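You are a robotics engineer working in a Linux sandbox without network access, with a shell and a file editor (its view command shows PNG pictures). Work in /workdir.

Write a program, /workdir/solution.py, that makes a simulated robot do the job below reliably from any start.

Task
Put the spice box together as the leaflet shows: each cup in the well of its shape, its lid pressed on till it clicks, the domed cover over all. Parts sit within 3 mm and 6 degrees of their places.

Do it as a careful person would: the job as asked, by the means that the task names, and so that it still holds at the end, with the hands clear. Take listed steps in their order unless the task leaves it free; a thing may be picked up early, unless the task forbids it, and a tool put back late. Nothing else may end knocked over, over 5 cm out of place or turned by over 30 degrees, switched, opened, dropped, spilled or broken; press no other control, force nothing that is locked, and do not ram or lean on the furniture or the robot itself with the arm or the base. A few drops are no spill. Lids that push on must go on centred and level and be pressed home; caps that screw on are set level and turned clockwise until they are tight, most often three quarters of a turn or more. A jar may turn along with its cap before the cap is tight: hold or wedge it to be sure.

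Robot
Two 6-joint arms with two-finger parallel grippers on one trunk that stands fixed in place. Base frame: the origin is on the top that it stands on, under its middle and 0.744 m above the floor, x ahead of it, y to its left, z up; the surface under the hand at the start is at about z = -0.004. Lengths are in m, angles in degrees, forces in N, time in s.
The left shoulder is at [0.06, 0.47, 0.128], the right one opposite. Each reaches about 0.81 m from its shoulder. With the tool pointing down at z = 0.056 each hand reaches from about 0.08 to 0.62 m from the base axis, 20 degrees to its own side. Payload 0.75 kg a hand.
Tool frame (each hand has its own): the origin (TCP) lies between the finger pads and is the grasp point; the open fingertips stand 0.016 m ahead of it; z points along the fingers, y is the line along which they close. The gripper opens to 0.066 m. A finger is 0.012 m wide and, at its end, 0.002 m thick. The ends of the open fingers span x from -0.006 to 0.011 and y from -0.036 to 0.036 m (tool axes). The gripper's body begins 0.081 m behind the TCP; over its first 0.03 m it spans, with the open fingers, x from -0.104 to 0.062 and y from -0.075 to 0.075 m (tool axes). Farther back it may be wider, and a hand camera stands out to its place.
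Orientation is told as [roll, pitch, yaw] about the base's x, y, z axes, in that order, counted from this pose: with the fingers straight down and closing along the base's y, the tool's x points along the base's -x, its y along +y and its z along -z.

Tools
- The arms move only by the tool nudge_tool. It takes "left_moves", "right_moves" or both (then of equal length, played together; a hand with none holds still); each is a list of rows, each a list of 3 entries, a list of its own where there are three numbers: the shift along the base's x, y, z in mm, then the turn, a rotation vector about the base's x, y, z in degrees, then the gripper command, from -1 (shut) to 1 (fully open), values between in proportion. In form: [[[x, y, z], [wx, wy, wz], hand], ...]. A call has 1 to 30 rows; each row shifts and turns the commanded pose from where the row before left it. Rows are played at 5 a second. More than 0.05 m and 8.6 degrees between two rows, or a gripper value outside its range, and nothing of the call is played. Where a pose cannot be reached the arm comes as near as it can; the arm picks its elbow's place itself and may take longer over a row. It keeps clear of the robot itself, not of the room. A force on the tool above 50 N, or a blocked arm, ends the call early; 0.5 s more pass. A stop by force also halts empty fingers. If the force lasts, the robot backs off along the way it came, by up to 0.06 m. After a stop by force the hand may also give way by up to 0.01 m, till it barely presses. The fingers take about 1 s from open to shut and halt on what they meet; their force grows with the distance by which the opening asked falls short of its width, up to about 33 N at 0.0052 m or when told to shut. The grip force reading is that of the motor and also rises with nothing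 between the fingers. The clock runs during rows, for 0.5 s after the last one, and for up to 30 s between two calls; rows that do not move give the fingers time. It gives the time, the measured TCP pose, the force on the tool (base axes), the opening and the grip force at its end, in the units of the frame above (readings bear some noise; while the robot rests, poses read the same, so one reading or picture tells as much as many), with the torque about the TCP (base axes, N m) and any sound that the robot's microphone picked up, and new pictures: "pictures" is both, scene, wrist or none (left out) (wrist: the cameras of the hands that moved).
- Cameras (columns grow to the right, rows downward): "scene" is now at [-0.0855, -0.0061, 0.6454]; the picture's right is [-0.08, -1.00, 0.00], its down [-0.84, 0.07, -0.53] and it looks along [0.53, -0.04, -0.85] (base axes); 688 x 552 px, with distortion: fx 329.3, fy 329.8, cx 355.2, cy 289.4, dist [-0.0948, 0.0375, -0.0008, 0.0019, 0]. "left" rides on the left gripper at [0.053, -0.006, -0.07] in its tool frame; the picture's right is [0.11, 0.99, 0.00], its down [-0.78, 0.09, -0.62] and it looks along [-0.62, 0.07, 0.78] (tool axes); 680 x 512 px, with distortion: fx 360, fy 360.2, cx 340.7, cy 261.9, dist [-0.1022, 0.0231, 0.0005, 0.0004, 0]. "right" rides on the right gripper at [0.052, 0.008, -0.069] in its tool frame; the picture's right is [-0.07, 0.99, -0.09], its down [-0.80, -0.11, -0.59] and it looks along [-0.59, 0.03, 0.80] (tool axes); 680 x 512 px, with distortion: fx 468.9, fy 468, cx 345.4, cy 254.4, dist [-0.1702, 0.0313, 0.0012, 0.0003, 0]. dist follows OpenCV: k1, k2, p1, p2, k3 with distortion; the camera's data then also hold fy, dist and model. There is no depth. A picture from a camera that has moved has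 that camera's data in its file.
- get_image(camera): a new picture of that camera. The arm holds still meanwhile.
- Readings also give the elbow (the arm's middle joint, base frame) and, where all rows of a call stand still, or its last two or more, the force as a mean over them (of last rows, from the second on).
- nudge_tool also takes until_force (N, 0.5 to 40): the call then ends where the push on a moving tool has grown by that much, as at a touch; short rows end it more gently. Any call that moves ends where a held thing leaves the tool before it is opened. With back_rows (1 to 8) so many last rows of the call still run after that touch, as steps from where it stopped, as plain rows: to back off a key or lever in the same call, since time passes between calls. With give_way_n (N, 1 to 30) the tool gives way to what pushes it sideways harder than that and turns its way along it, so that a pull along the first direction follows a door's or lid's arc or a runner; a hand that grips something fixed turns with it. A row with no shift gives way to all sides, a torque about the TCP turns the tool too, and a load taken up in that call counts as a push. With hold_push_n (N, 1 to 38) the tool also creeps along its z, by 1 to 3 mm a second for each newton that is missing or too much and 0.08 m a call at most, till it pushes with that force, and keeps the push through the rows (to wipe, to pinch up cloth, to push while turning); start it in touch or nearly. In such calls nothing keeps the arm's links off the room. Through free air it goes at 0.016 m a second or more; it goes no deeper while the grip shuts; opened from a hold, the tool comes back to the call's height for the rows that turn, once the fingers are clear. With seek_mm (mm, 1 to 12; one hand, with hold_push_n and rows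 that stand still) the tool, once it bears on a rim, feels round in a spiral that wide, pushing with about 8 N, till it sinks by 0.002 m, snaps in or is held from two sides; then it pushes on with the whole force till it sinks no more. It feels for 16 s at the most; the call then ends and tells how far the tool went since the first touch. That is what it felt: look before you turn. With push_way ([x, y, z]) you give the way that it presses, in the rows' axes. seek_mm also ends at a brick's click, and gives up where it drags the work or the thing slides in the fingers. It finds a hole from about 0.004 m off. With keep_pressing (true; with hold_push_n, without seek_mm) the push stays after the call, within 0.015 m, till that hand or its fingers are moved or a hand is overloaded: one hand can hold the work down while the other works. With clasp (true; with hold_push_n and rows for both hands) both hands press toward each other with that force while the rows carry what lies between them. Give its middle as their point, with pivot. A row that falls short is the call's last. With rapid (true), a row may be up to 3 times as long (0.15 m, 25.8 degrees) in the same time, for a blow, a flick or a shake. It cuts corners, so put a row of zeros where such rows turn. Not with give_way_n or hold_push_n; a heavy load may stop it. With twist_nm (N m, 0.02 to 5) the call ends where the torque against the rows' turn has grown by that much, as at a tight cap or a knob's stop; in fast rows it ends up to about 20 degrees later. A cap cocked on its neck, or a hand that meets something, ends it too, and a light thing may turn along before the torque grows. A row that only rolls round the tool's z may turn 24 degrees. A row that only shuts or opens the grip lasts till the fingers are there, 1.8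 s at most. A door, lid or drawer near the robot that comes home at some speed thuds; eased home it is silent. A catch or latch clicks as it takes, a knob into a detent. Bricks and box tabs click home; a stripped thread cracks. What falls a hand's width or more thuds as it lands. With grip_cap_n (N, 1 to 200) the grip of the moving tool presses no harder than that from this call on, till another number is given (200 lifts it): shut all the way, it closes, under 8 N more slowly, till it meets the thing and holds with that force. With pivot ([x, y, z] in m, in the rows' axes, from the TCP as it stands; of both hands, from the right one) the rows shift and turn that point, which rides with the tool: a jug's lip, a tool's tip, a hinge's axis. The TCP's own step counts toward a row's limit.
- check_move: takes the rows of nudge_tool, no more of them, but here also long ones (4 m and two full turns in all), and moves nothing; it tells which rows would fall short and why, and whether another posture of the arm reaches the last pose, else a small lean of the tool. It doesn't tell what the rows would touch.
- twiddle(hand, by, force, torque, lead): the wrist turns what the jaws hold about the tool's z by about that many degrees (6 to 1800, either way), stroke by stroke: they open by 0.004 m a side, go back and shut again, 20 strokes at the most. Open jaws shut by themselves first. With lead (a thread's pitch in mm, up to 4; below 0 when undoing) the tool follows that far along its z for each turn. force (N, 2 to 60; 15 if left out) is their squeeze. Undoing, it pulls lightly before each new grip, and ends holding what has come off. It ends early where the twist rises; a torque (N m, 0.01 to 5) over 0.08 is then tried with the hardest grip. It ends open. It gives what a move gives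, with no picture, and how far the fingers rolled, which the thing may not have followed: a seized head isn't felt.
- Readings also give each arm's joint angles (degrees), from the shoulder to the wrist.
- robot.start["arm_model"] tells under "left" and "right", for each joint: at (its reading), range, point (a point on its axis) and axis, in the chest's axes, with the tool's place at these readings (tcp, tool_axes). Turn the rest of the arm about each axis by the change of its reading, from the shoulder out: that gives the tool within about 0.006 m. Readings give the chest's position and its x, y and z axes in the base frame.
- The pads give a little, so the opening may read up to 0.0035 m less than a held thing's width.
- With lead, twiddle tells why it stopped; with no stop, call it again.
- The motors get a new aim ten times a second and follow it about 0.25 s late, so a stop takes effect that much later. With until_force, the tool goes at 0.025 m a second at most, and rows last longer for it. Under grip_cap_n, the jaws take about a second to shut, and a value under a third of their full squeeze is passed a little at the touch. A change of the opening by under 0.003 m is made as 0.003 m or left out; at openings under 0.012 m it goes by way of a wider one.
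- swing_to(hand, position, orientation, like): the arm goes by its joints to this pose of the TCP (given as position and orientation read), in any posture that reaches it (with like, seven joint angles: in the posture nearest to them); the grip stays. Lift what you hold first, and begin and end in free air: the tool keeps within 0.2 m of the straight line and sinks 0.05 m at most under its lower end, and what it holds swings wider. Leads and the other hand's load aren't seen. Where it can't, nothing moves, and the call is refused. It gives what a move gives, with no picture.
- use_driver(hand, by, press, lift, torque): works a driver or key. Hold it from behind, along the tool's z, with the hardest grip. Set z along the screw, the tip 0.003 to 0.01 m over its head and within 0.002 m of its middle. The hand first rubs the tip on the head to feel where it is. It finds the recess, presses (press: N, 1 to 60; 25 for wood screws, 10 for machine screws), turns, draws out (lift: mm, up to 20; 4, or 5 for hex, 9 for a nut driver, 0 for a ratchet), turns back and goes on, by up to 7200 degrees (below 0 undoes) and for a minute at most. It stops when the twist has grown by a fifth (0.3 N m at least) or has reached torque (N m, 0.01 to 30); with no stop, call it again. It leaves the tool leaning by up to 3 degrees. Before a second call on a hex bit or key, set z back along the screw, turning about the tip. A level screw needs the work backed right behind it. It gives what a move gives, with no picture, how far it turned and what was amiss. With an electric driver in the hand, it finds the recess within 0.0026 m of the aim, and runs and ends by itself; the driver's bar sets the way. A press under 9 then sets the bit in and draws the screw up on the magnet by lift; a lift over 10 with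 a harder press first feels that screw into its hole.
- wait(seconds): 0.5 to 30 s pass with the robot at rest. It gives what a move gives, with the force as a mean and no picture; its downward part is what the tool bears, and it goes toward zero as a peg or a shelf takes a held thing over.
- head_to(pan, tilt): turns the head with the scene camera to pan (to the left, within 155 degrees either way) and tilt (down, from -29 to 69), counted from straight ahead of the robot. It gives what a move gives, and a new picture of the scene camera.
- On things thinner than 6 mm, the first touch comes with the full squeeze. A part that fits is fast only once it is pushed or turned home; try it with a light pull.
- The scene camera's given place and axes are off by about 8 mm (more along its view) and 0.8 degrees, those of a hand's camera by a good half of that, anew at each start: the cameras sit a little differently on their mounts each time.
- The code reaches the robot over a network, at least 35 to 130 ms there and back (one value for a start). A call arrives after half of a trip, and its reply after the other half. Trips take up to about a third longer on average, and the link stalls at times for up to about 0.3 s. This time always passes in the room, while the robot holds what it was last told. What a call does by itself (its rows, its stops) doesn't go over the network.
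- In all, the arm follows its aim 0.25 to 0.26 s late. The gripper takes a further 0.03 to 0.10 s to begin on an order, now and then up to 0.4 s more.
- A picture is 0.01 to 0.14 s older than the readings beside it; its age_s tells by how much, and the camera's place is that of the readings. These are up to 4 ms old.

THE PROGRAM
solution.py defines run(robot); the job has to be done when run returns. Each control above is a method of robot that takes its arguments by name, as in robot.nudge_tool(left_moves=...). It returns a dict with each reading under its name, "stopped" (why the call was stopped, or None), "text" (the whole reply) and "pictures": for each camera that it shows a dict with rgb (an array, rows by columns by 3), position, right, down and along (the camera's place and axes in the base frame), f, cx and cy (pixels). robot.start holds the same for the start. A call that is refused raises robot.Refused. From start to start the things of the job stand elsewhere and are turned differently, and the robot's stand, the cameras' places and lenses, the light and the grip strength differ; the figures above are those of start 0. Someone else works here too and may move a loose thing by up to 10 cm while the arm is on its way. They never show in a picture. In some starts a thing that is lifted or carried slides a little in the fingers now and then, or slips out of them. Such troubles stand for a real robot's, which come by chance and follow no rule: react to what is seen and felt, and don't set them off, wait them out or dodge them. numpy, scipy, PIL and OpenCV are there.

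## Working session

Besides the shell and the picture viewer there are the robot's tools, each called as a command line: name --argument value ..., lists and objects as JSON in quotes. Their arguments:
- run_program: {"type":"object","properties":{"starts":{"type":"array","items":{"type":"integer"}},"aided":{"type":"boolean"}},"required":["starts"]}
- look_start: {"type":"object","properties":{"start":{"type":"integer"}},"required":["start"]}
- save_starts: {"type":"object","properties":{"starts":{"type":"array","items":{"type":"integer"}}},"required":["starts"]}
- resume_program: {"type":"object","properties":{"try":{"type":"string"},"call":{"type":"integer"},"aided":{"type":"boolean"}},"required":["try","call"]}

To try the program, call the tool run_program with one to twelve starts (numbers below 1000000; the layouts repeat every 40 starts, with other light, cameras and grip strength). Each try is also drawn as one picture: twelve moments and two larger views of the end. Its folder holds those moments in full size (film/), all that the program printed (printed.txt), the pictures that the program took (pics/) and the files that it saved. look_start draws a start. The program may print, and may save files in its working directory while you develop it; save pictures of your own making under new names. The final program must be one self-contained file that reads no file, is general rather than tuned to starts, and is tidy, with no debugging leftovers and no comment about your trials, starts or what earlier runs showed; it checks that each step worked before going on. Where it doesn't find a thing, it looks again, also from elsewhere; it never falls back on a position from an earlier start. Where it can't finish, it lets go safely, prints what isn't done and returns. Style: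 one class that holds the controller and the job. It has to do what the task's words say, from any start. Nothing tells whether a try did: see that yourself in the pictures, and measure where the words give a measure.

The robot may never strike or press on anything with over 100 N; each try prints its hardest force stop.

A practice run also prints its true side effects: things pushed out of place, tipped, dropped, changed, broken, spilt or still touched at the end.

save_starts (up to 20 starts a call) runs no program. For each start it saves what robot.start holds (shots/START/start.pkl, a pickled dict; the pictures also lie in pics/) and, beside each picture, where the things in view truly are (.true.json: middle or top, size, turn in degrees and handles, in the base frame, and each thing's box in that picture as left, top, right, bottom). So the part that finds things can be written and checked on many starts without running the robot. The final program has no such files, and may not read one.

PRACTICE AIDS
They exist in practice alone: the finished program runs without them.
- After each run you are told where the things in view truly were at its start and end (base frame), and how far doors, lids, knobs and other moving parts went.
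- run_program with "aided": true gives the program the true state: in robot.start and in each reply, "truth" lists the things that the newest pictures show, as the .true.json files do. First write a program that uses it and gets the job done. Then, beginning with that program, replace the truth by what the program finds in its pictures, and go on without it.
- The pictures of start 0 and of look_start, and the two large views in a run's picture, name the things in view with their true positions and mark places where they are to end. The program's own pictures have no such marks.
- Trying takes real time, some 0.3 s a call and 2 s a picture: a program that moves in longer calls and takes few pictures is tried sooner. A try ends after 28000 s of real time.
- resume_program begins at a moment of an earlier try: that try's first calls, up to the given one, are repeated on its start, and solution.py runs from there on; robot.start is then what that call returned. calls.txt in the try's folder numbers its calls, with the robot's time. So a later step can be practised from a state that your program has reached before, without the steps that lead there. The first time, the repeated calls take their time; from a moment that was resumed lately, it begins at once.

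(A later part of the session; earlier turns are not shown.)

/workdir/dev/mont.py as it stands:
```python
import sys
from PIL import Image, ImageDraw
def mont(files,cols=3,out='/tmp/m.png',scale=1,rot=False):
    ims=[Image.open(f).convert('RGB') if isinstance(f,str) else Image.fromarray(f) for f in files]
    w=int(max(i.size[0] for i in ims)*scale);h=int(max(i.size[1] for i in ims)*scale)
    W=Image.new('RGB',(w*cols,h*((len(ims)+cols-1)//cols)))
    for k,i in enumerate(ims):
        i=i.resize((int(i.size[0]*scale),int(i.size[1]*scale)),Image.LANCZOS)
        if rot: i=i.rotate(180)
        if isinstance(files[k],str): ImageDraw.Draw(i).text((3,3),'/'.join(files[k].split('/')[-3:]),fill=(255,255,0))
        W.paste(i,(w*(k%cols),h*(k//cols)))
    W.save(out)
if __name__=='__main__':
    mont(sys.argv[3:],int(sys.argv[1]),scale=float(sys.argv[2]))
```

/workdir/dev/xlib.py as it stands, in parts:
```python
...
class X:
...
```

View /tmp/m.png

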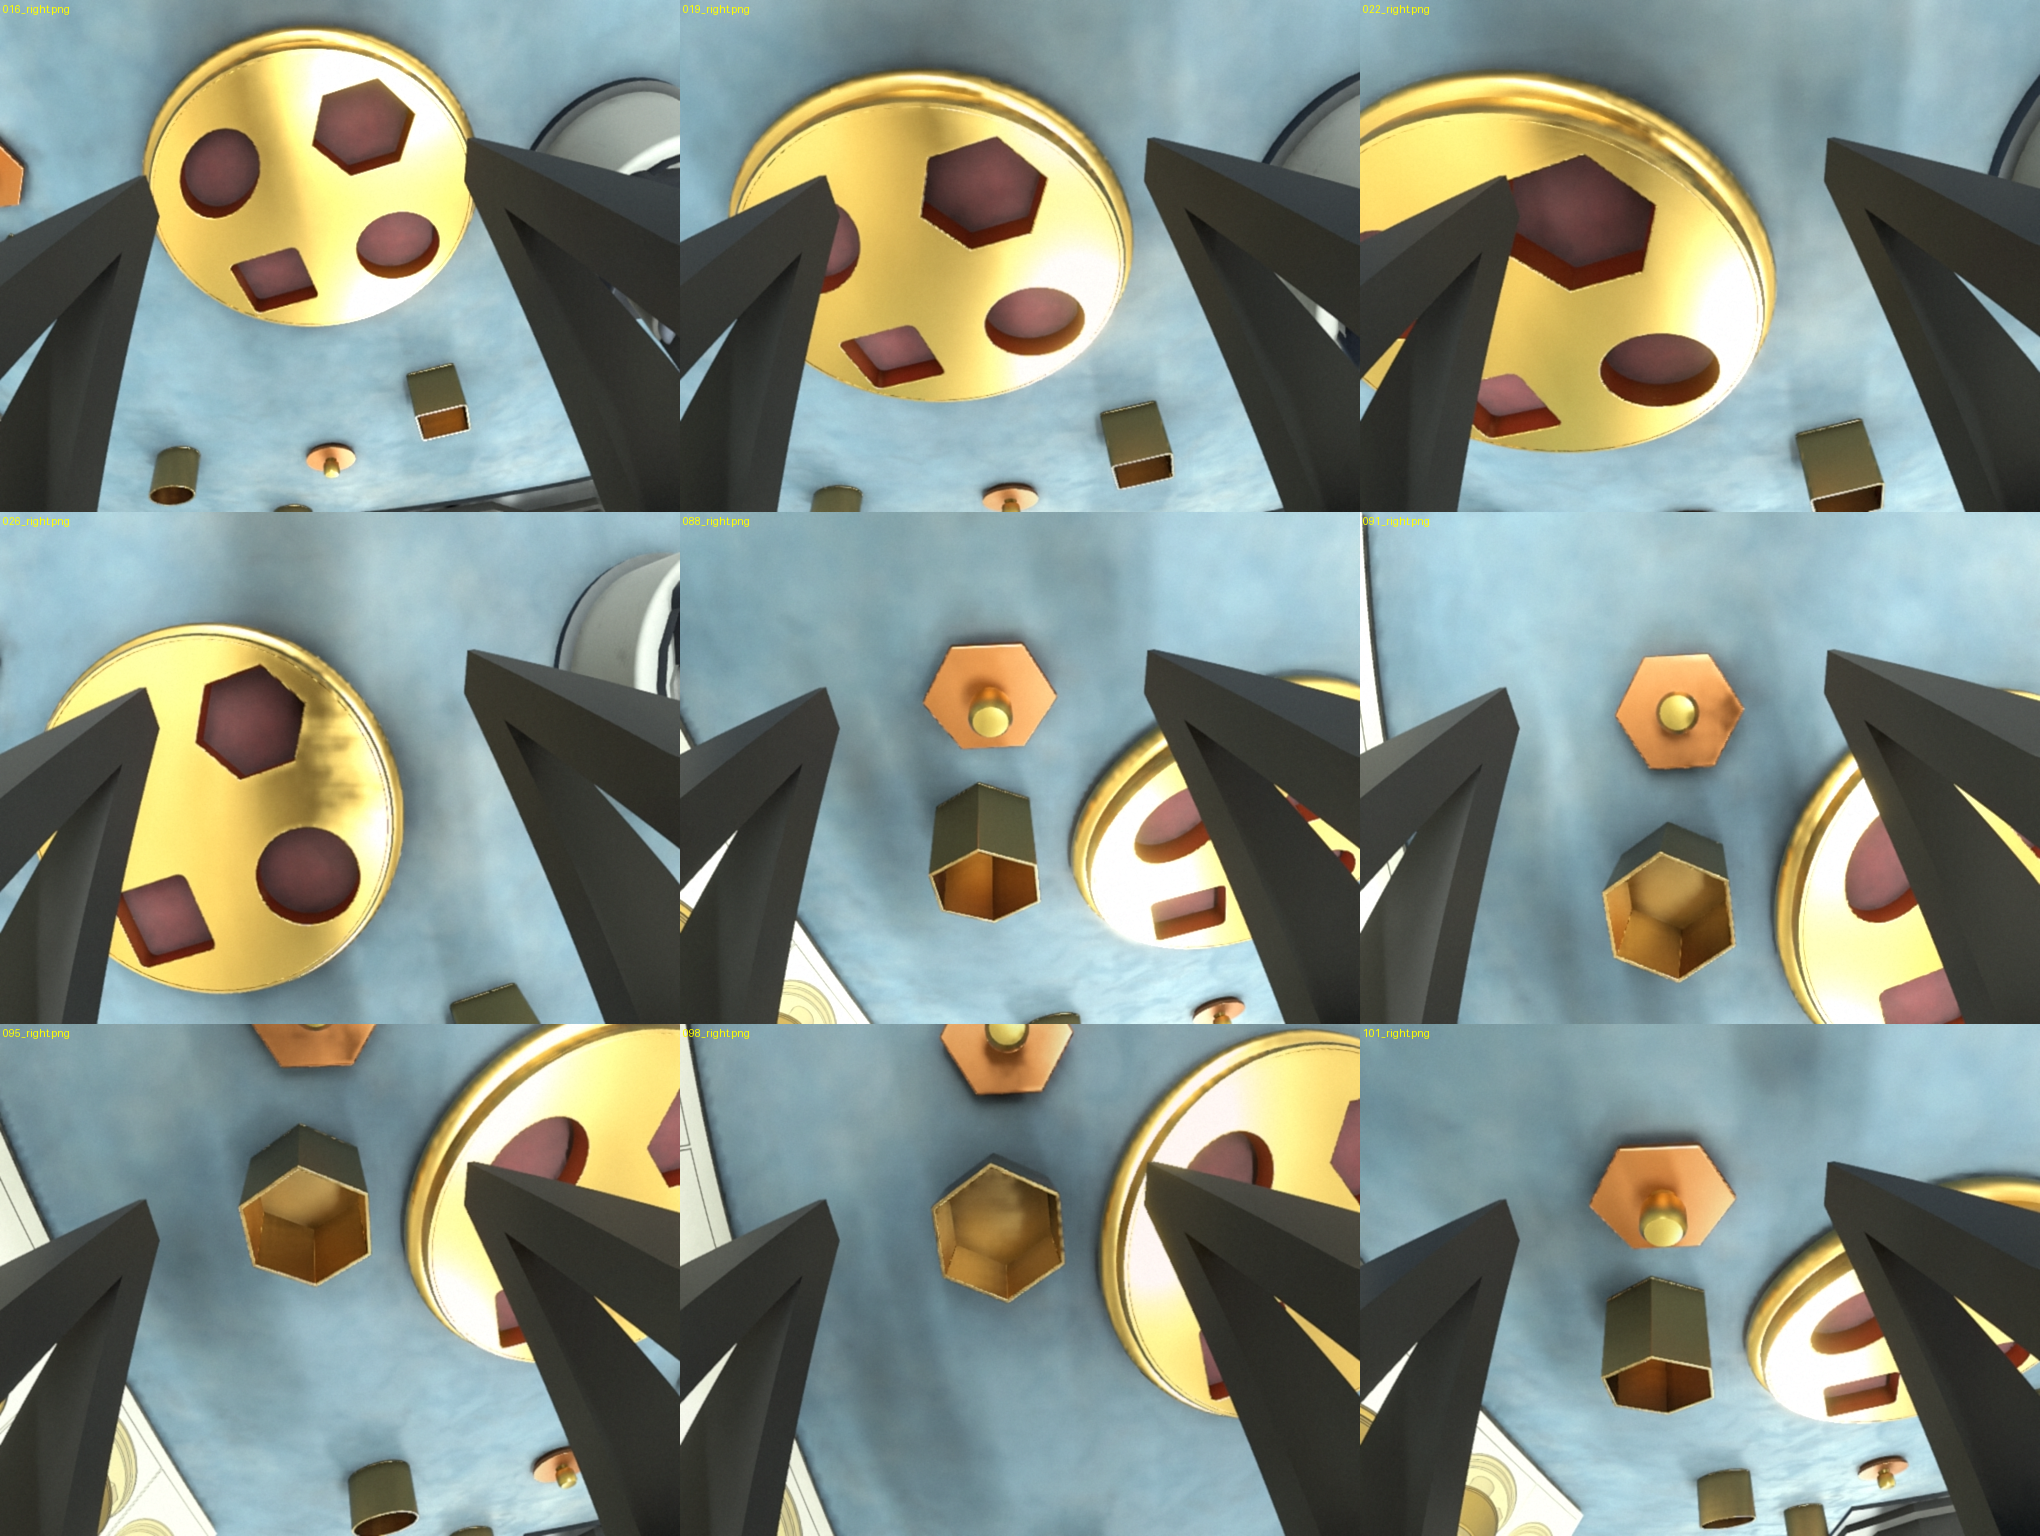

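```bash
cd /workdir/runs/002_start0/pics; python3 - <<'E'
import sys,glob; sys.path.insert(0,'/workdir/dev')
from mont import *
import numpy as np
f=sorted(glob.glob('*right.png'))[-5:]
a=np.array(Image.open('007_scene.png').crop((170,100,400,272)).resize((688,515),Image.LANCZOS))
b=np.array(Image.open('101_right.png').crop((210,100,390,235)).resize((680,510),Image.LANCZOS))
c=np.array(Image.open('022_right.png').crop((200,60,440,240)).resize((680,510),Image.LANCZOS))
mont(f+['007_scene.png',a,b,c])
E
```

```text
(no output)
```

View /tmp/m.png

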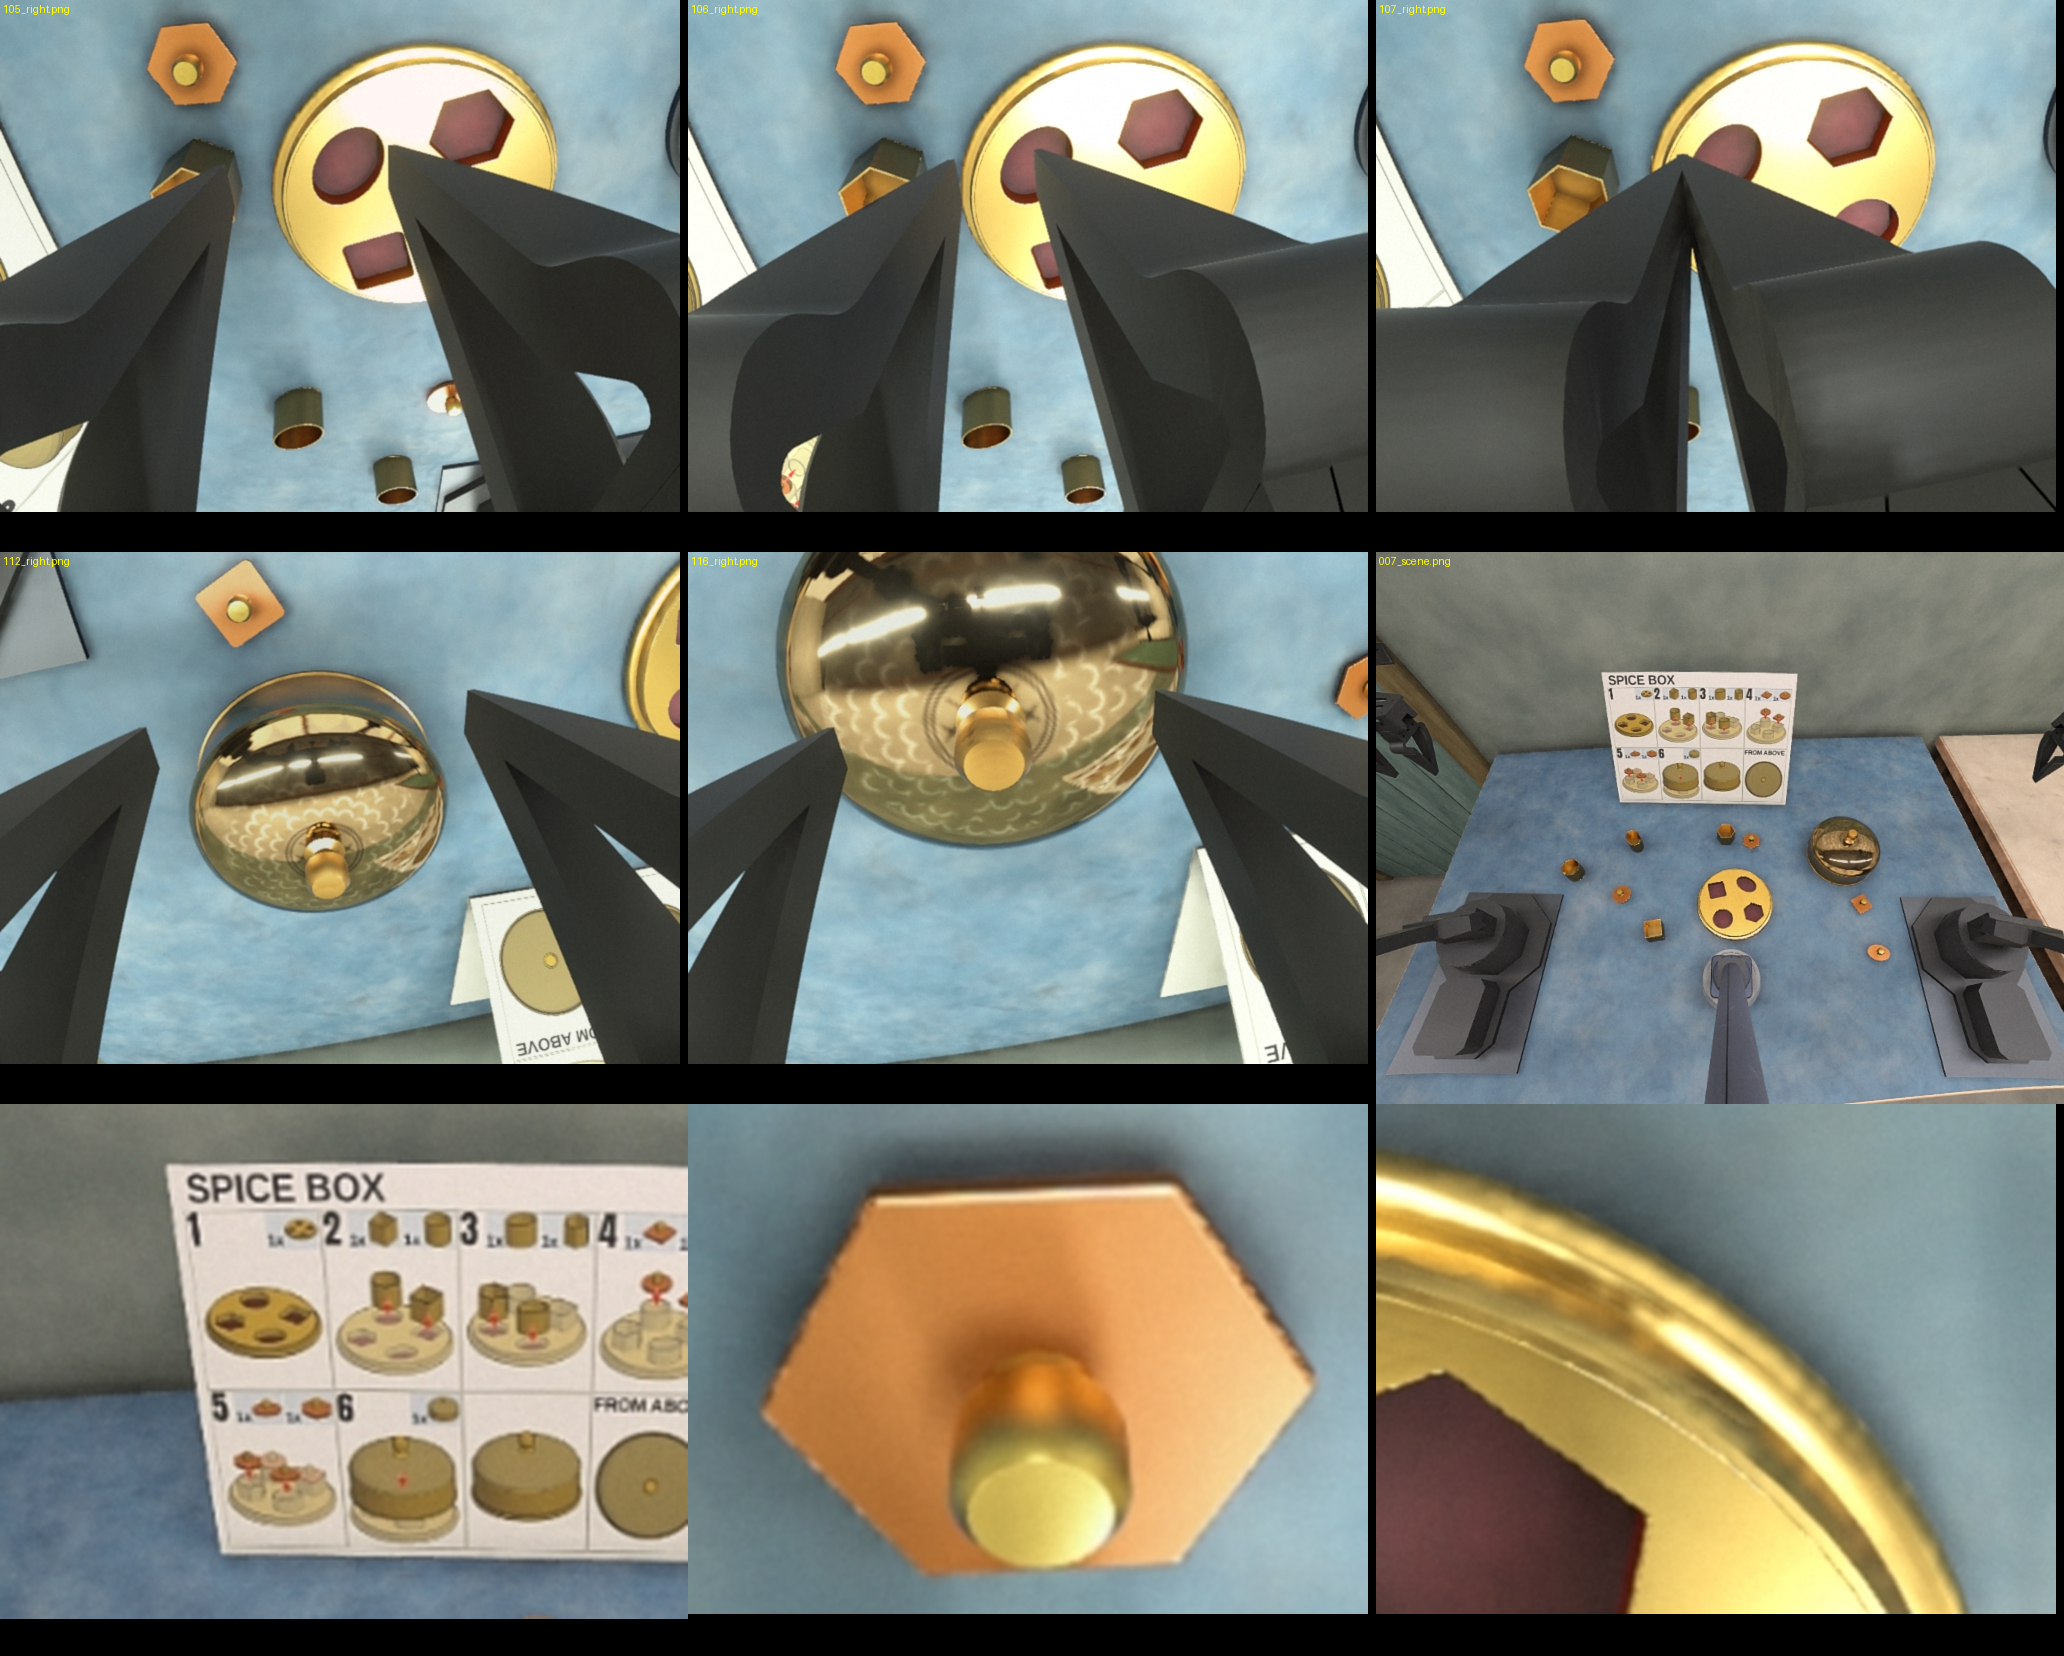

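```bash
cd /workdir; cat > dev/v0.py <<'E'
import numpy as np, cv2, pickle, sys
from scipy.spatial.transform import Rotation as Rot
from scipy.optimize import least_squares
from mont import mont
np.set_printoptions(suppress=True,linewidth=200,precision=3)
def rv(v): return Rot.from_rotvec(v,degrees=True).as_matrix()
def logr(R): return Rot.from_matrix(R).as_rotvec(degrees=True)
R0=np.diag([-1.,1,-1])
def rpy(o): return Rot.from_euler('xyz',o,degrees=True).as_matrix()@R0
def H(R=np.eye(3),t=(0,0,0)):
    T=np.eye(4);T[:3,:3]=R;T[:3,3]=t;return T
inv=np.linalg.inv
def ap(T,X): return X@T[:3,:3].T+T[:3,3]
def campose(p):
    R=np.array([p['right'],p['down'],p['along']]).T
    u,_,v=np.linalg.svd(R)
    return H(u@v,np.array(p['position'])*1000)
def proj(p,X):
    x=X[...,0]/X[...,2];y=X[...,1]/X[...,2];r=np.minimum(x*x+y*y,3)
    k1,k2,p1,p2,k3=p['dist']
    d=1+r*(k1+r*(k2+r*k3))
    return np.stack([p['f']*(x*d+2*p1*x*y+p2*(r+2*x*x))+p['cx'],p['fy']*(y*d+p1*(r+2*y*y)+2*p2*x*y)+p['cy']],-1)
def rect(p,Tco,half,res,z=0):
    a=np.arange(-half,half,res);X,Y=np.meshgrid(a,-a)
    uv=proj(p,ap(Tco,np.stack([X,Y,0*X+z],-1))).astype(np.float32)
    return cv2.remap(p['rgb'],uv[...,0],uv[...,1],cv2.INTER_CUBIC)
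def sample(im,uv):
    uv=uv.astype(np.float32)
    return cv2.remap(im,uv[...,0],uv[...,1],cv2.INTER_LINEAR)
E
cd dev; python3 - <<'E'
from v0 import *
L=pickle.load(open('../runs/002_start0/log.pkl','rb'))
ims=[]
for i in (14,23,91,6):
    o=L[i][2];p=list(o['pictures'].values())[0]
    b=[t for t in o['truth'] if 'base' in t['name']][0]
    T=H(rv([0,0,b['yaw']]),[b['centre'][0]*1000,b['centre'][1]*1000,11])
    im=rect(p,inv(campose(p))@T,100,0.25)
    for g in range(0,800,40):
        im[g,::4]=0; im[::4,g]=0
    im[400]=255;im[:,400]=255
    ims.append(im)
mont(ims,2)
E
```

```text
(no output)
```

View /tmp/m.png

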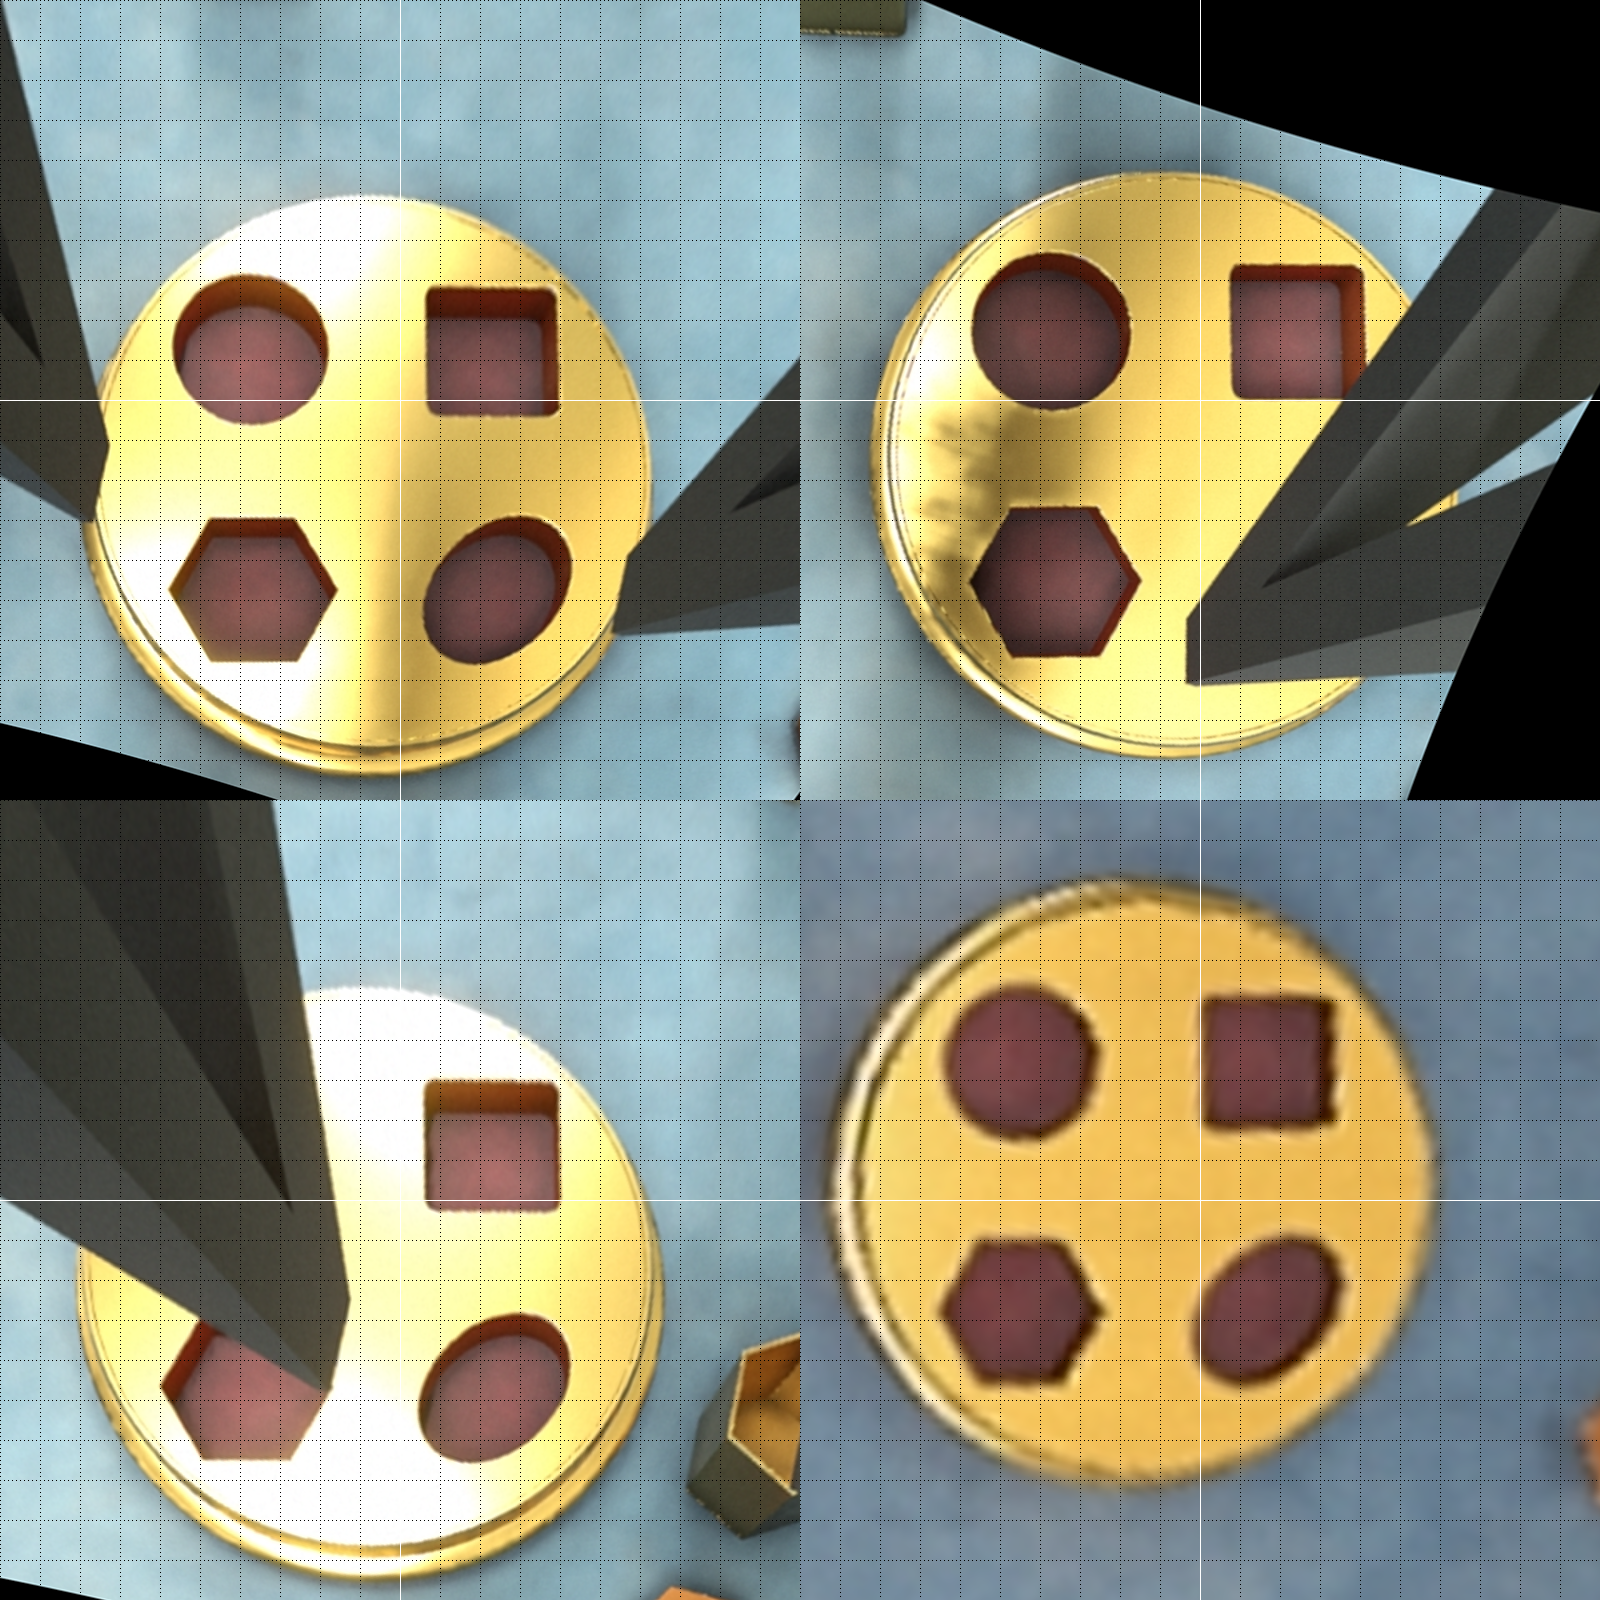

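```bash
cd /workdir/dev; cat > b0.py <<'E'
from v0 import *
def poly_pts(V,n,margin=0.12):
    P=[];N=[]
    for a,b in zip(V,np.roll(V,-1,0)):
        s=np.linspace(margin,1-margin,n)[:,None];P.append(a+s*(b-a));d=(b-a)/np.linalg.norm(b-a);N.append(np.tile([d[1],-d[0]],(n,1)))
    return np.vstack(P),np.vstack(N)
def ell(a,b,n=48):
    t=np.arange(n)*2*np.pi/n;P=np.c_[a*np.cos(t),b*np.sin(t)];N=np.c_[b*np.cos(t),a*np.sin(t)]
    return P,N/np.linalg.norm(N,axis=1)[:,None]
def ngon(k,ap_,n,ph):
    t=np.arange(k)*2*np.pi/k+ph;return poly_pts(ap_/np.cos(np.pi/k)*np.c_[np.cos(t),np.sin(t)],n)
def wells(q,a=31.5):
    out=[]
    for (P,N),c,ang in zip([ngon(4,q[0],12,np.pi/4),ell(q[1],q[1]),ngon(6,q[2],8,0),ell(q[3],q[4])],[(1,1),(-1,1),(-1,-1),(1,-1)],[0,0,0,45]):
        R=rv([0,0,ang])[:2,:2];out.append((P@R.T+np.array(c)*a,N@R.T))
    P=np.vstack([o[0] for o in out]);N=np.vstack([o[1] for o in out])
    if len(q)>5:
        P[48:96]+=q[5:7];P[144:]+=q[7:9]
    return np.c_[P,0*P[:,0]],np.c_[N,0*N[:,0]]
Q=np.array([17.2,20.2,18.9,22.7,16.2])
def upd(T,d): return T@H(rv(d[3:6]),d[:3])
def fingers(p):
    im=cv2.GaussianBlur(p['rgb'],(0,0),1.5).astype(float)
    m=((im.max(2)-im.min(2)<18)&(im.max(2)<125)).astype(np.uint8)
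    m=cv2.morphologyEx(m,cv2.MORPH_OPEN,np.ones((9,9),np.uint8))
    return cv2.dilate(m,np.ones((13,13),np.uint8))
def feat(p):
    im=p['rgb'].astype(np.float32)
    return cv2.GaussianBlur(im[...,1],(0,0),0.7)
def edges(p,F,M,T,P,N,rng):
    uv=proj(p,ap(T,P));Tn=np.c_[-N[:,1],N[:,0],0*N[:,0]]
    t=proj(p,ap(T,P+0.1*Tn))-uv;t/=np.linalg.norm(t,axis=1)[:,None]
    n=np.c_[t[:,1],-t[:,0]];n*=np.sign(((proj(p,ap(T,P+0.1*N))-uv)*n).sum(1))[:,None]
    s=np.arange(-rng,rng+.1,0.5)
    g=uv[:,None]+s[None,:,None]*n[:,None]
    pr=sum(sample(F,g+n[:,None]+k*t[:,None])-sample(F,g-n[:,None]+k*t[:,None]) for k in(-1,0,1))/3
    k=np.clip(pr.argmax(1),1,len(s)-2);i=np.arange(len(k))
    a,b,c=pr[i,k-1],pr[i,k],pr[i,k+1]
    off=s[k]+0.5*np.clip(0.5*(a-c)/np.minimum(a-2*b+c,-1e-6),-1,1)
    e=uv+off[:,None]*n
    ok=(b>15)&(sample(M,e[None])[0]==0)&(sample(M,uv[None])[0]==0)&(e[:,0]>4)&(e[:,1]>4)&(e[:,0]<F.shape[1]-5)&(e[:,1]<F.shape[0]-5)
    return e,n,ok
def coarse(p,T,q,a):
    im=rect(p,T,120,1.).astype(np.float32)
    m=((im[...,0]>1.25*im[...,1])&(im[...,0]>im[...,2])&(im[...,0]>40)).astype(np.float32)-0.5*((im[...,1]>0.8*im[...,0])&(im[...,1]>120))
    P,N=wells(q,a);t=np.zeros((140,140),np.float32)
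    for k in range(4): cv2.fillPoly(t,[np.round(P[k*48:k*48+48,:2]*[1,-1]+70).astype(np.int32)],1)
    r=cv2.matchTemplate(m.astype(np.float32),t,cv2.TM_CCORR);_,_,_,l=cv2.minMaxLoc(r)
    return T@H(t=[l[0]-50,-(l[1]-50),0])
def fit(p,T,q=Q,a=31.5,co=True):
    F=feat(p);M=fingers(p);P,N=wells(q,a)
    if co:T=coarse(p,T,q,a)
    T0=T;d=np.zeros(6)
    for rng in (14,8,4,3):
        e,n,ok=edges(p,F,M,T,P,N,rng*min(1,200/T[2,3]+.2))
        f=lambda d:np.r_[((proj(p,ap(upd(T0,d),P))-e)*n).sum(1)[ok],d*[.02,.02,.02,.1,.1,.1]]
        r=least_squares(f,d,loss='cauchy',f_scale=rng/6);d=r.x;T=upd(T0,d)
    res=f(d)[:-6]
    return T,(e,n,ok),np.median(np.abs(res)) if len(res) else 9,int((np.abs(res)<1).sum())
def basetruth(o):
    b=[t for t in o['truth'] if 'base' in t['name']]
    if not b: return None
    b=b[0]
    return H(rv([0,0,b['yaw']]),[b['centre'][0]*1000,b['centre'][1]*1000,b['foot_top_z'][1]*1000])
E
python3 - <<'E'
from b0 import *
L=pickle.load(open('../runs/002_start0/log.pkl','rb'))
D=[]
for i,(n,k,o) in enumerate(L):
    if 'right_position' in o: last=o
    if 'right' in o['pictures'] and (13<i<75 or 90<i<95):
        p=o['pictures']['right'];Tb=basetruth(o);C=campose(p)
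        T,E,r,k=fit(p,inv(C)@Tb)
        D.append((p,T,E))
        Tt=H(rpy(last['right_orientation']),np.array(last['right_position'])*1000)
        True_=Tb@inv(T)@inv(C)@Tt
        print(i,n[-5:],k,round(r,2),Tt[:3,3],(True_[:3,3]-Tt[:3,3]).round(1),logr(True_[:3,:3]@Tt[:3,:3].T).round(2),last['right_joint angles'])
D=D[:4]+D[4:50:8]+D[-4:]
def f(x):
    P,N=wells(x[:9])
    return np.concatenate([((proj(p,ap(upd(T,x[10+6*j:16+6*j]),P))-e)*n).sum(1)[ok]+x[9] for j,(p,T,(e,n,ok)) in enumerate(D)])
r=least_squares(f,np.r_[Q,np.zeros(5+6*len(D))],loss='cauchy',f_scale=.4);print(r.x[:10],np.median(abs(r.fun)))
E
```

```text
14 :base 190 0.26 [154.  -78.4 117.8] [-0.  10.4  4.2] [ 2.07 -1.08 -0.62] [76.5, 11.6, 0.0, 96.4, 0.0, 72.4, -13.5]
17 :base 159 0.28 [154.9 -57.   71. ] [ 7.4 18.9  4. ] [ 2.35 -0.86 -0.27] [77.1, 18.0, 0.0, 96.4, -0.1, 65.2, -13.0]
20 :base 116 0.22 [155.5 -25.7  40. ] [-0.2 11.1  4.4] [ 2.05 -1.06 -0.31] [77.9, 26.1, 0.0, 90.0, -0.1, 64.1, -12.2]
23 :base 137 0.26 [155.   -4.9  99.7] [ 0.  12.3 -0.2] [ 1.6  -1.28 -0.56] [80.4, 52.0, 0.0, 36.8, -5.3, 120.8, -10.9]
26 :step 144 0.24 [155.2 -57.6  59.9] [-0.  11.1  4.4] [ 2.1  -0.93 -0.22] [77.0, 18.9, 0.0, 97.4, -0.1, 63.5, -13.0]
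27 :step 144 0.2 [156.6 -57.9  59.9] [ 0.  11.   4.2] [ 2.11 -0.92 -0.21] [76.9, 18.9, 0.0, 97.4, -0.1, 63.5, -13.1]
28 :step 148 0.24 [157.3 -57.8  59.9] [-0.  11.1  4.1] [ 2.18 -0.93 -0.23] [76.8, 18.9, 0.0, 97.3, -0.1, 63.5, -13.2]
29 :step 153 0.23 [158.8 -58.4  59.9] [ 0.2 11.1  4. ] [ 2.2  -0.93 -0.19] [76.5, 18.9, 0.0, 97.3, -0.1, 63.6, -13.5]
30 :step 156 0.24 [160.3 -58.8  60.1] [ 0.1 11.2  3.8] [ 2.25 -0.98 -0.19] [76.3, 18.9, 0.0, 97.3, -0.1, 63.6, -13.7]
31 :step 156 0.24 [161.1 -59.1  59.9] [ 0.3 11.2  3.6] [ 2.32 -0.95 -0.19] [76.2, 18.9, 0.0, 97.3, -0.1, 63.6, -13.8]
32 :step 158 0.28 [162.7 -59.6  59.9] [ 0.3 11.1  3.4] [ 2.32 -0.92 -0.16] [76.0, 18.9, 0.0, 97.3, -0.1, 63.6, -14.0]
33 :step 160 0.22 [164.8 -60.1  59.8] [ 0.3 11.3  3.5] [ 2.32 -1.   -0.19] [75.7, 18.9, 0.0, 97.3, -0.1, 63.6, -14.3]
34 :step 161 0.27 [164.8 -60.1  59.8] [ 0.3 11.1  4. ] [ 2.26 -0.89 -0.18] [75.7, 18.9, 0.0, 97.3, -0.1, 63.6, -14.3]
35 :step 161 0.23 [164.8 -60.1  59.7] [ 0.3 11.3  3.6] [ 2.3  -0.97 -0.17] [75.7, 18.9, 0.0, 97.3, -0.1, 63.6, -14.3]
36 :step 161 0.27 [164.6 -59.9  59.7] [ 0.3 11.3  3.8] [ 2.27 -0.96 -0.18] [75.7, 18.9, 0.0, 97.3, -0.1, 63.6, -14.3]
37 :step 159 0.27 [163.3 -59.2  60. ] [ 0.3 11.4  3.9] [ 2.29 -0.94 -0.19] [75.9, 18.9, 0.0, 97.3, -0.1, 63.6, -14.1]
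38 :step 157 0.26 [162.2 -59.1  59.8] [ 0.4 11.3  3.8] [ 2.27 -0.88 -0.18] [76.1, 18.9, 0.0, 97.3, -0.1, 63.5, -14.0]
39 :step 154 0.27 [160.5 -58.4  60. ] [ 0.1 11.1  3.9] [ 2.26 -0.88 -0.19] [76.3, 18.9, 0.0, 97.4, -0.1, 63.5, -13.7]
40 :step 153 0.24 [159.4 -58.2  59.8] [ 0.2 11.2  4. ] [ 2.25 -0.93 -0.18] [76.4, 18.9, 0.0, 97.4, -0.1, 63.4, -13.6]
41 :step 150 0.24 [158.2 -58.   59.8] [ 0.2 11.2  4. ] [ 2.21 -0.93 -0.21] [76.6, 18.9, 0.0, 97.4, -0.1, 63.4, -13.4]
42 :step 149 0.24 [157.7 -58.   59.7] [ 0.2 11.3  3.8] [ 2.23 -0.94 -0.2 ] [76.7, 18.9, 0.0, 97.4, -0.1, 63.5, -13.3]
43 :step 145 0.2 [156.6 -58.5  59.9] [ 0.2 11.2  4.3] [ 2.13 -0.95 -0.23] [76.8, 18.9, 0.0, 97.4, -0.1, 63.6, -13.2]
44 :step 144 0.21 [156.6 -56.7  61.6] [ 0.1 11.3  4.4] [ 2.12 -0.98 -0.24] [76.9, 18.9, 0.0, 97.0, -0.1, 63.8, -13.2]
45 :step 144 0.19 [156.6 -55.2  62.8] [ 0.  10.9  4. ] [ 2.11 -0.92 -0.24] [76.9, 18.9, 0.0, 96.7, -0.1, 63.8, -13.1]
46 :step 144 0.21 [157.1 -53.1  64.9] [-0.1 11.1  4.5] [ 2.07 -0.97 -0.26] [76.9, 18.9, 0.0, 96.3, -0.1, 64.0, -13.1]
47 :step 144 0.22 [156.3 -51.5  64.7] [-0.3 11.3  4.5] [ 2.1  -0.88 -0.24] [77.1, 19.2, 0.0, 95.9, -0.1, 64.0, -13.0]
48 :step 144 0.19 [156.5 -50.5  64.3] [ 0.  11.1  4.5] [ 2.11 -0.93 -0.26] [77.1, 19.4, 0.0, 95.7, -0.1, 64.1, -13.0]
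49 :step 144 0.22 [156.7 -48.6  65.1] [ 0.  11.1  4.5] [ 2.09 -0.89 -0.25] [77.1, 19.7, 0.0, 95.1, -0.1, 64.4, -13.0]
50 :step 144 0.2 [156.7 -48.5  65.1] [ 0.  10.9  4.6] [ 2.08 -0.87 -0.23] [77.1, 19.7, 0.0, 95.1, -0.1, 64.4, -13.0]
51 :step 144 0.22 [156.8 -48.1  64.9] [ 0.1 11.1  4.8] [ 2.09 -0.86 -0.26] [77.1, 19.7, 0.0, 95.1, -0.1, 64.2, -13.0]
52 :step 144 0.23 [156.8 -48.9  64. ] [-0.  11.1  4.7] [ 2.11 -0.89 -0.23] [77.1, 19.7, 0.0, 95.3, -0.1, 64.1, -13.0]
53 :step 144 0.21 [156.3 -51.4  61.5] [ 0.1 11.3  4.9] [ 2.05 -0.94 -0.25] [77.1, 19.7, 0.0, 95.9, -0.1, 64.0, -13.0]
54 :step 144 0.21 [156.  -53.   59.8] [-0.1 11.   4.5] [ 2.08 -0.93 -0.23] [77.1, 19.7, 0.0, 96.2, -0.1, 63.9, -13.0]
55 :step 144 0.22 [155.7 -54.5  59.6] [-0.2 10.8  4.5] [ 2.08 -0.96 -0.24] [77.1, 19.5, 0.0, 96.6, -0.1, 63.8, -13.0]
56 :step 144 0.21 [155.3 -55.9  59.9] [-0.2 11.1  4.4] [ 2.09 -0.9  -0.21] [77.1, 19.2, 0.0, 97.0, -0.1, 63.7, -13.0]
57 :step 143 0.24 [154.9 -57.2  59.5] [-0.  11.2  4.4] [ 2.09 -0.92 -0.22] [77.1, 19.0, 0.0, 97.4, -0.1, 63.4, -13.0]
58 :step 144 0.22 [155.1 -57.7  60.2] [ 0.  10.9  4.6] [ 2.08 -0.93 -0.22] [77.1, 18.8, 0.0, 97.4, -0.1, 63.5, -13.0]
59 :step 144 0.22 [154.9 -58.2  61.7] [ 0.1 11.5  4.4] [ 2.1  -0.92 -0.25] [77.1, 18.7, 0.0, 97.4, -0.1, 63.8, -13.0]
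60 :step 144 0.22 [154.8 -59.2  61.7] [-0.1 11.   4.5] [ 2.08 -0.91 -0.23] [77.1, 18.6, 0.0, 97.4, -0.1, 64.0, -13.0]
61 :step 144 0.19 [154.5 -59.7  62. ] [ 0.2 11.1  4.2] [ 2.14 -0.91 -0.23] [77.1, 18.6, 0.0, 97.4, -0.1, 64.2, -13.0]
62 :step 144 0.2 [154.3 -60.2  64.1] [ 0.  11.3  4.2] [ 2.11 -0.98 -0.25] [77.1, 18.3, 0.0, 97.4, -0.1, 64.5, -13.0]
63 :step 144 0.22 [154.  -61.   64.2] [ 0.2 11.2  4. ] [ 2.14 -0.93 -0.25] [77.1, 18.3, 0.0, 97.4, -0.1, 64.7, -13.0]
64 :step 144 0.21 [154.3 -60.7  66.7] [ 0.2 11.2  4.4] [ 2.1  -0.96 -0.25] [77.1, 18.2, 0.0, 97.1, -0.1, 65.2, -13.0]
65 :step 144 0.24 [154.3 -60.5  67.8] [ 0.  11.1  4.4] [ 2.04 -0.92 -0.26] [77.1, 18.2, 0.0, 96.9, -0.1, 65.4, -13.0]
66 :step 144 0.21 [154.3 -60.4  68.2] [-0.1 11.1  4.2] [ 2.08 -0.94 -0.27] [77.1, 18.1, 0.0, 96.9, -0.1, 65.4, -13.0]
67 :step 144 0.2 [154.6 -59.5  68.2] [ 0.1 11.   4.4] [ 2.11 -0.84 -0.26] [77.1, 18.1, 0.0, 96.9, -0.1, 65.1, -13.0]
68 :step 144 0.21 [154.7 -57.9  68.2] [ 0.  11.   4.2] [ 2.11 -0.93 -0.25] [77.1, 18.1, 0.0, 96.9, -0.1, 64.7, -13.0]
69 :step 143 0.21 [155. -57.  68.] [ 0.  11.   4.5] [ 2.14 -0.87 -0.24] [77.1, 18.1, 0.0, 96.9, -0.1, 64.4, -13.0]
70 :step 144 0.22 [155.1 -56.5  68. ] [ 0.1 11.3  4.6] [ 2.1  -0.94 -0.27] [77.1, 18.1, 0.0, 96.9, -0.1, 64.3, -13.0]
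71 :step 144 0.2 [155.2 -56.7  67.1] [-0.1 11.   4.3] [ 2.14 -0.92 -0.26] [77.1, 18.1, 0.0, 97.1, -0.1, 64.0, -13.0]
72 :step 144 0.19 [155.3 -56.2  67. ] [-0.1 11.2  4.5] [ 2.12 -0.91 -0.24] [77.1, 18.1, 0.0, 97.1, -0.1, 63.8, -13.0]
73 :step 143 0.2 [155.2 -56.3  66.4] [ 0.1 11.1  4.6] [ 2.12 -0.88 -0.22] [77.1, 18.1, 0.0, 97.3, -0.1, 63.6, -13.0]
91 :grip 131 0.27 [254.3 -53.2 147.3] [1.3 9.7 3.6] [ 1.79 -1.29 -0.51] [64.9, 21.2, 0.0, 76.3, 0.2, 82.9, -25.2]
92 :grip 121 0.2 [254.5 -53.1 147.3] [ 1.7 10.4  3.7] [ 1.6  -1.18 -0.34] [64.9, 21.2, 0.0, 76.3, 0.2, 82.8, -25.2]
93 :grip 95 0.15 [254.6 -52.9 147.3] [2.8 9.  2.3] [ 2.21 -0.68 -0.41] [64.9, 21.2, 0.0, 76.3, 0.2, 82.8, -25.2]
94 :grip 93 0.17 [255.2 -52.1 147.3] [ 2.4 10.4  2.5] [ 1.77 -0.82 -0.51] [64.9, 21.2, 0.0, 76.3, 0.2, 82.6, -25.2]
[17.568 20.36  18.923 22.608 16.133  0.058  0.245 -0.26  -0.031 -0.513] 0.12042149573800792
```

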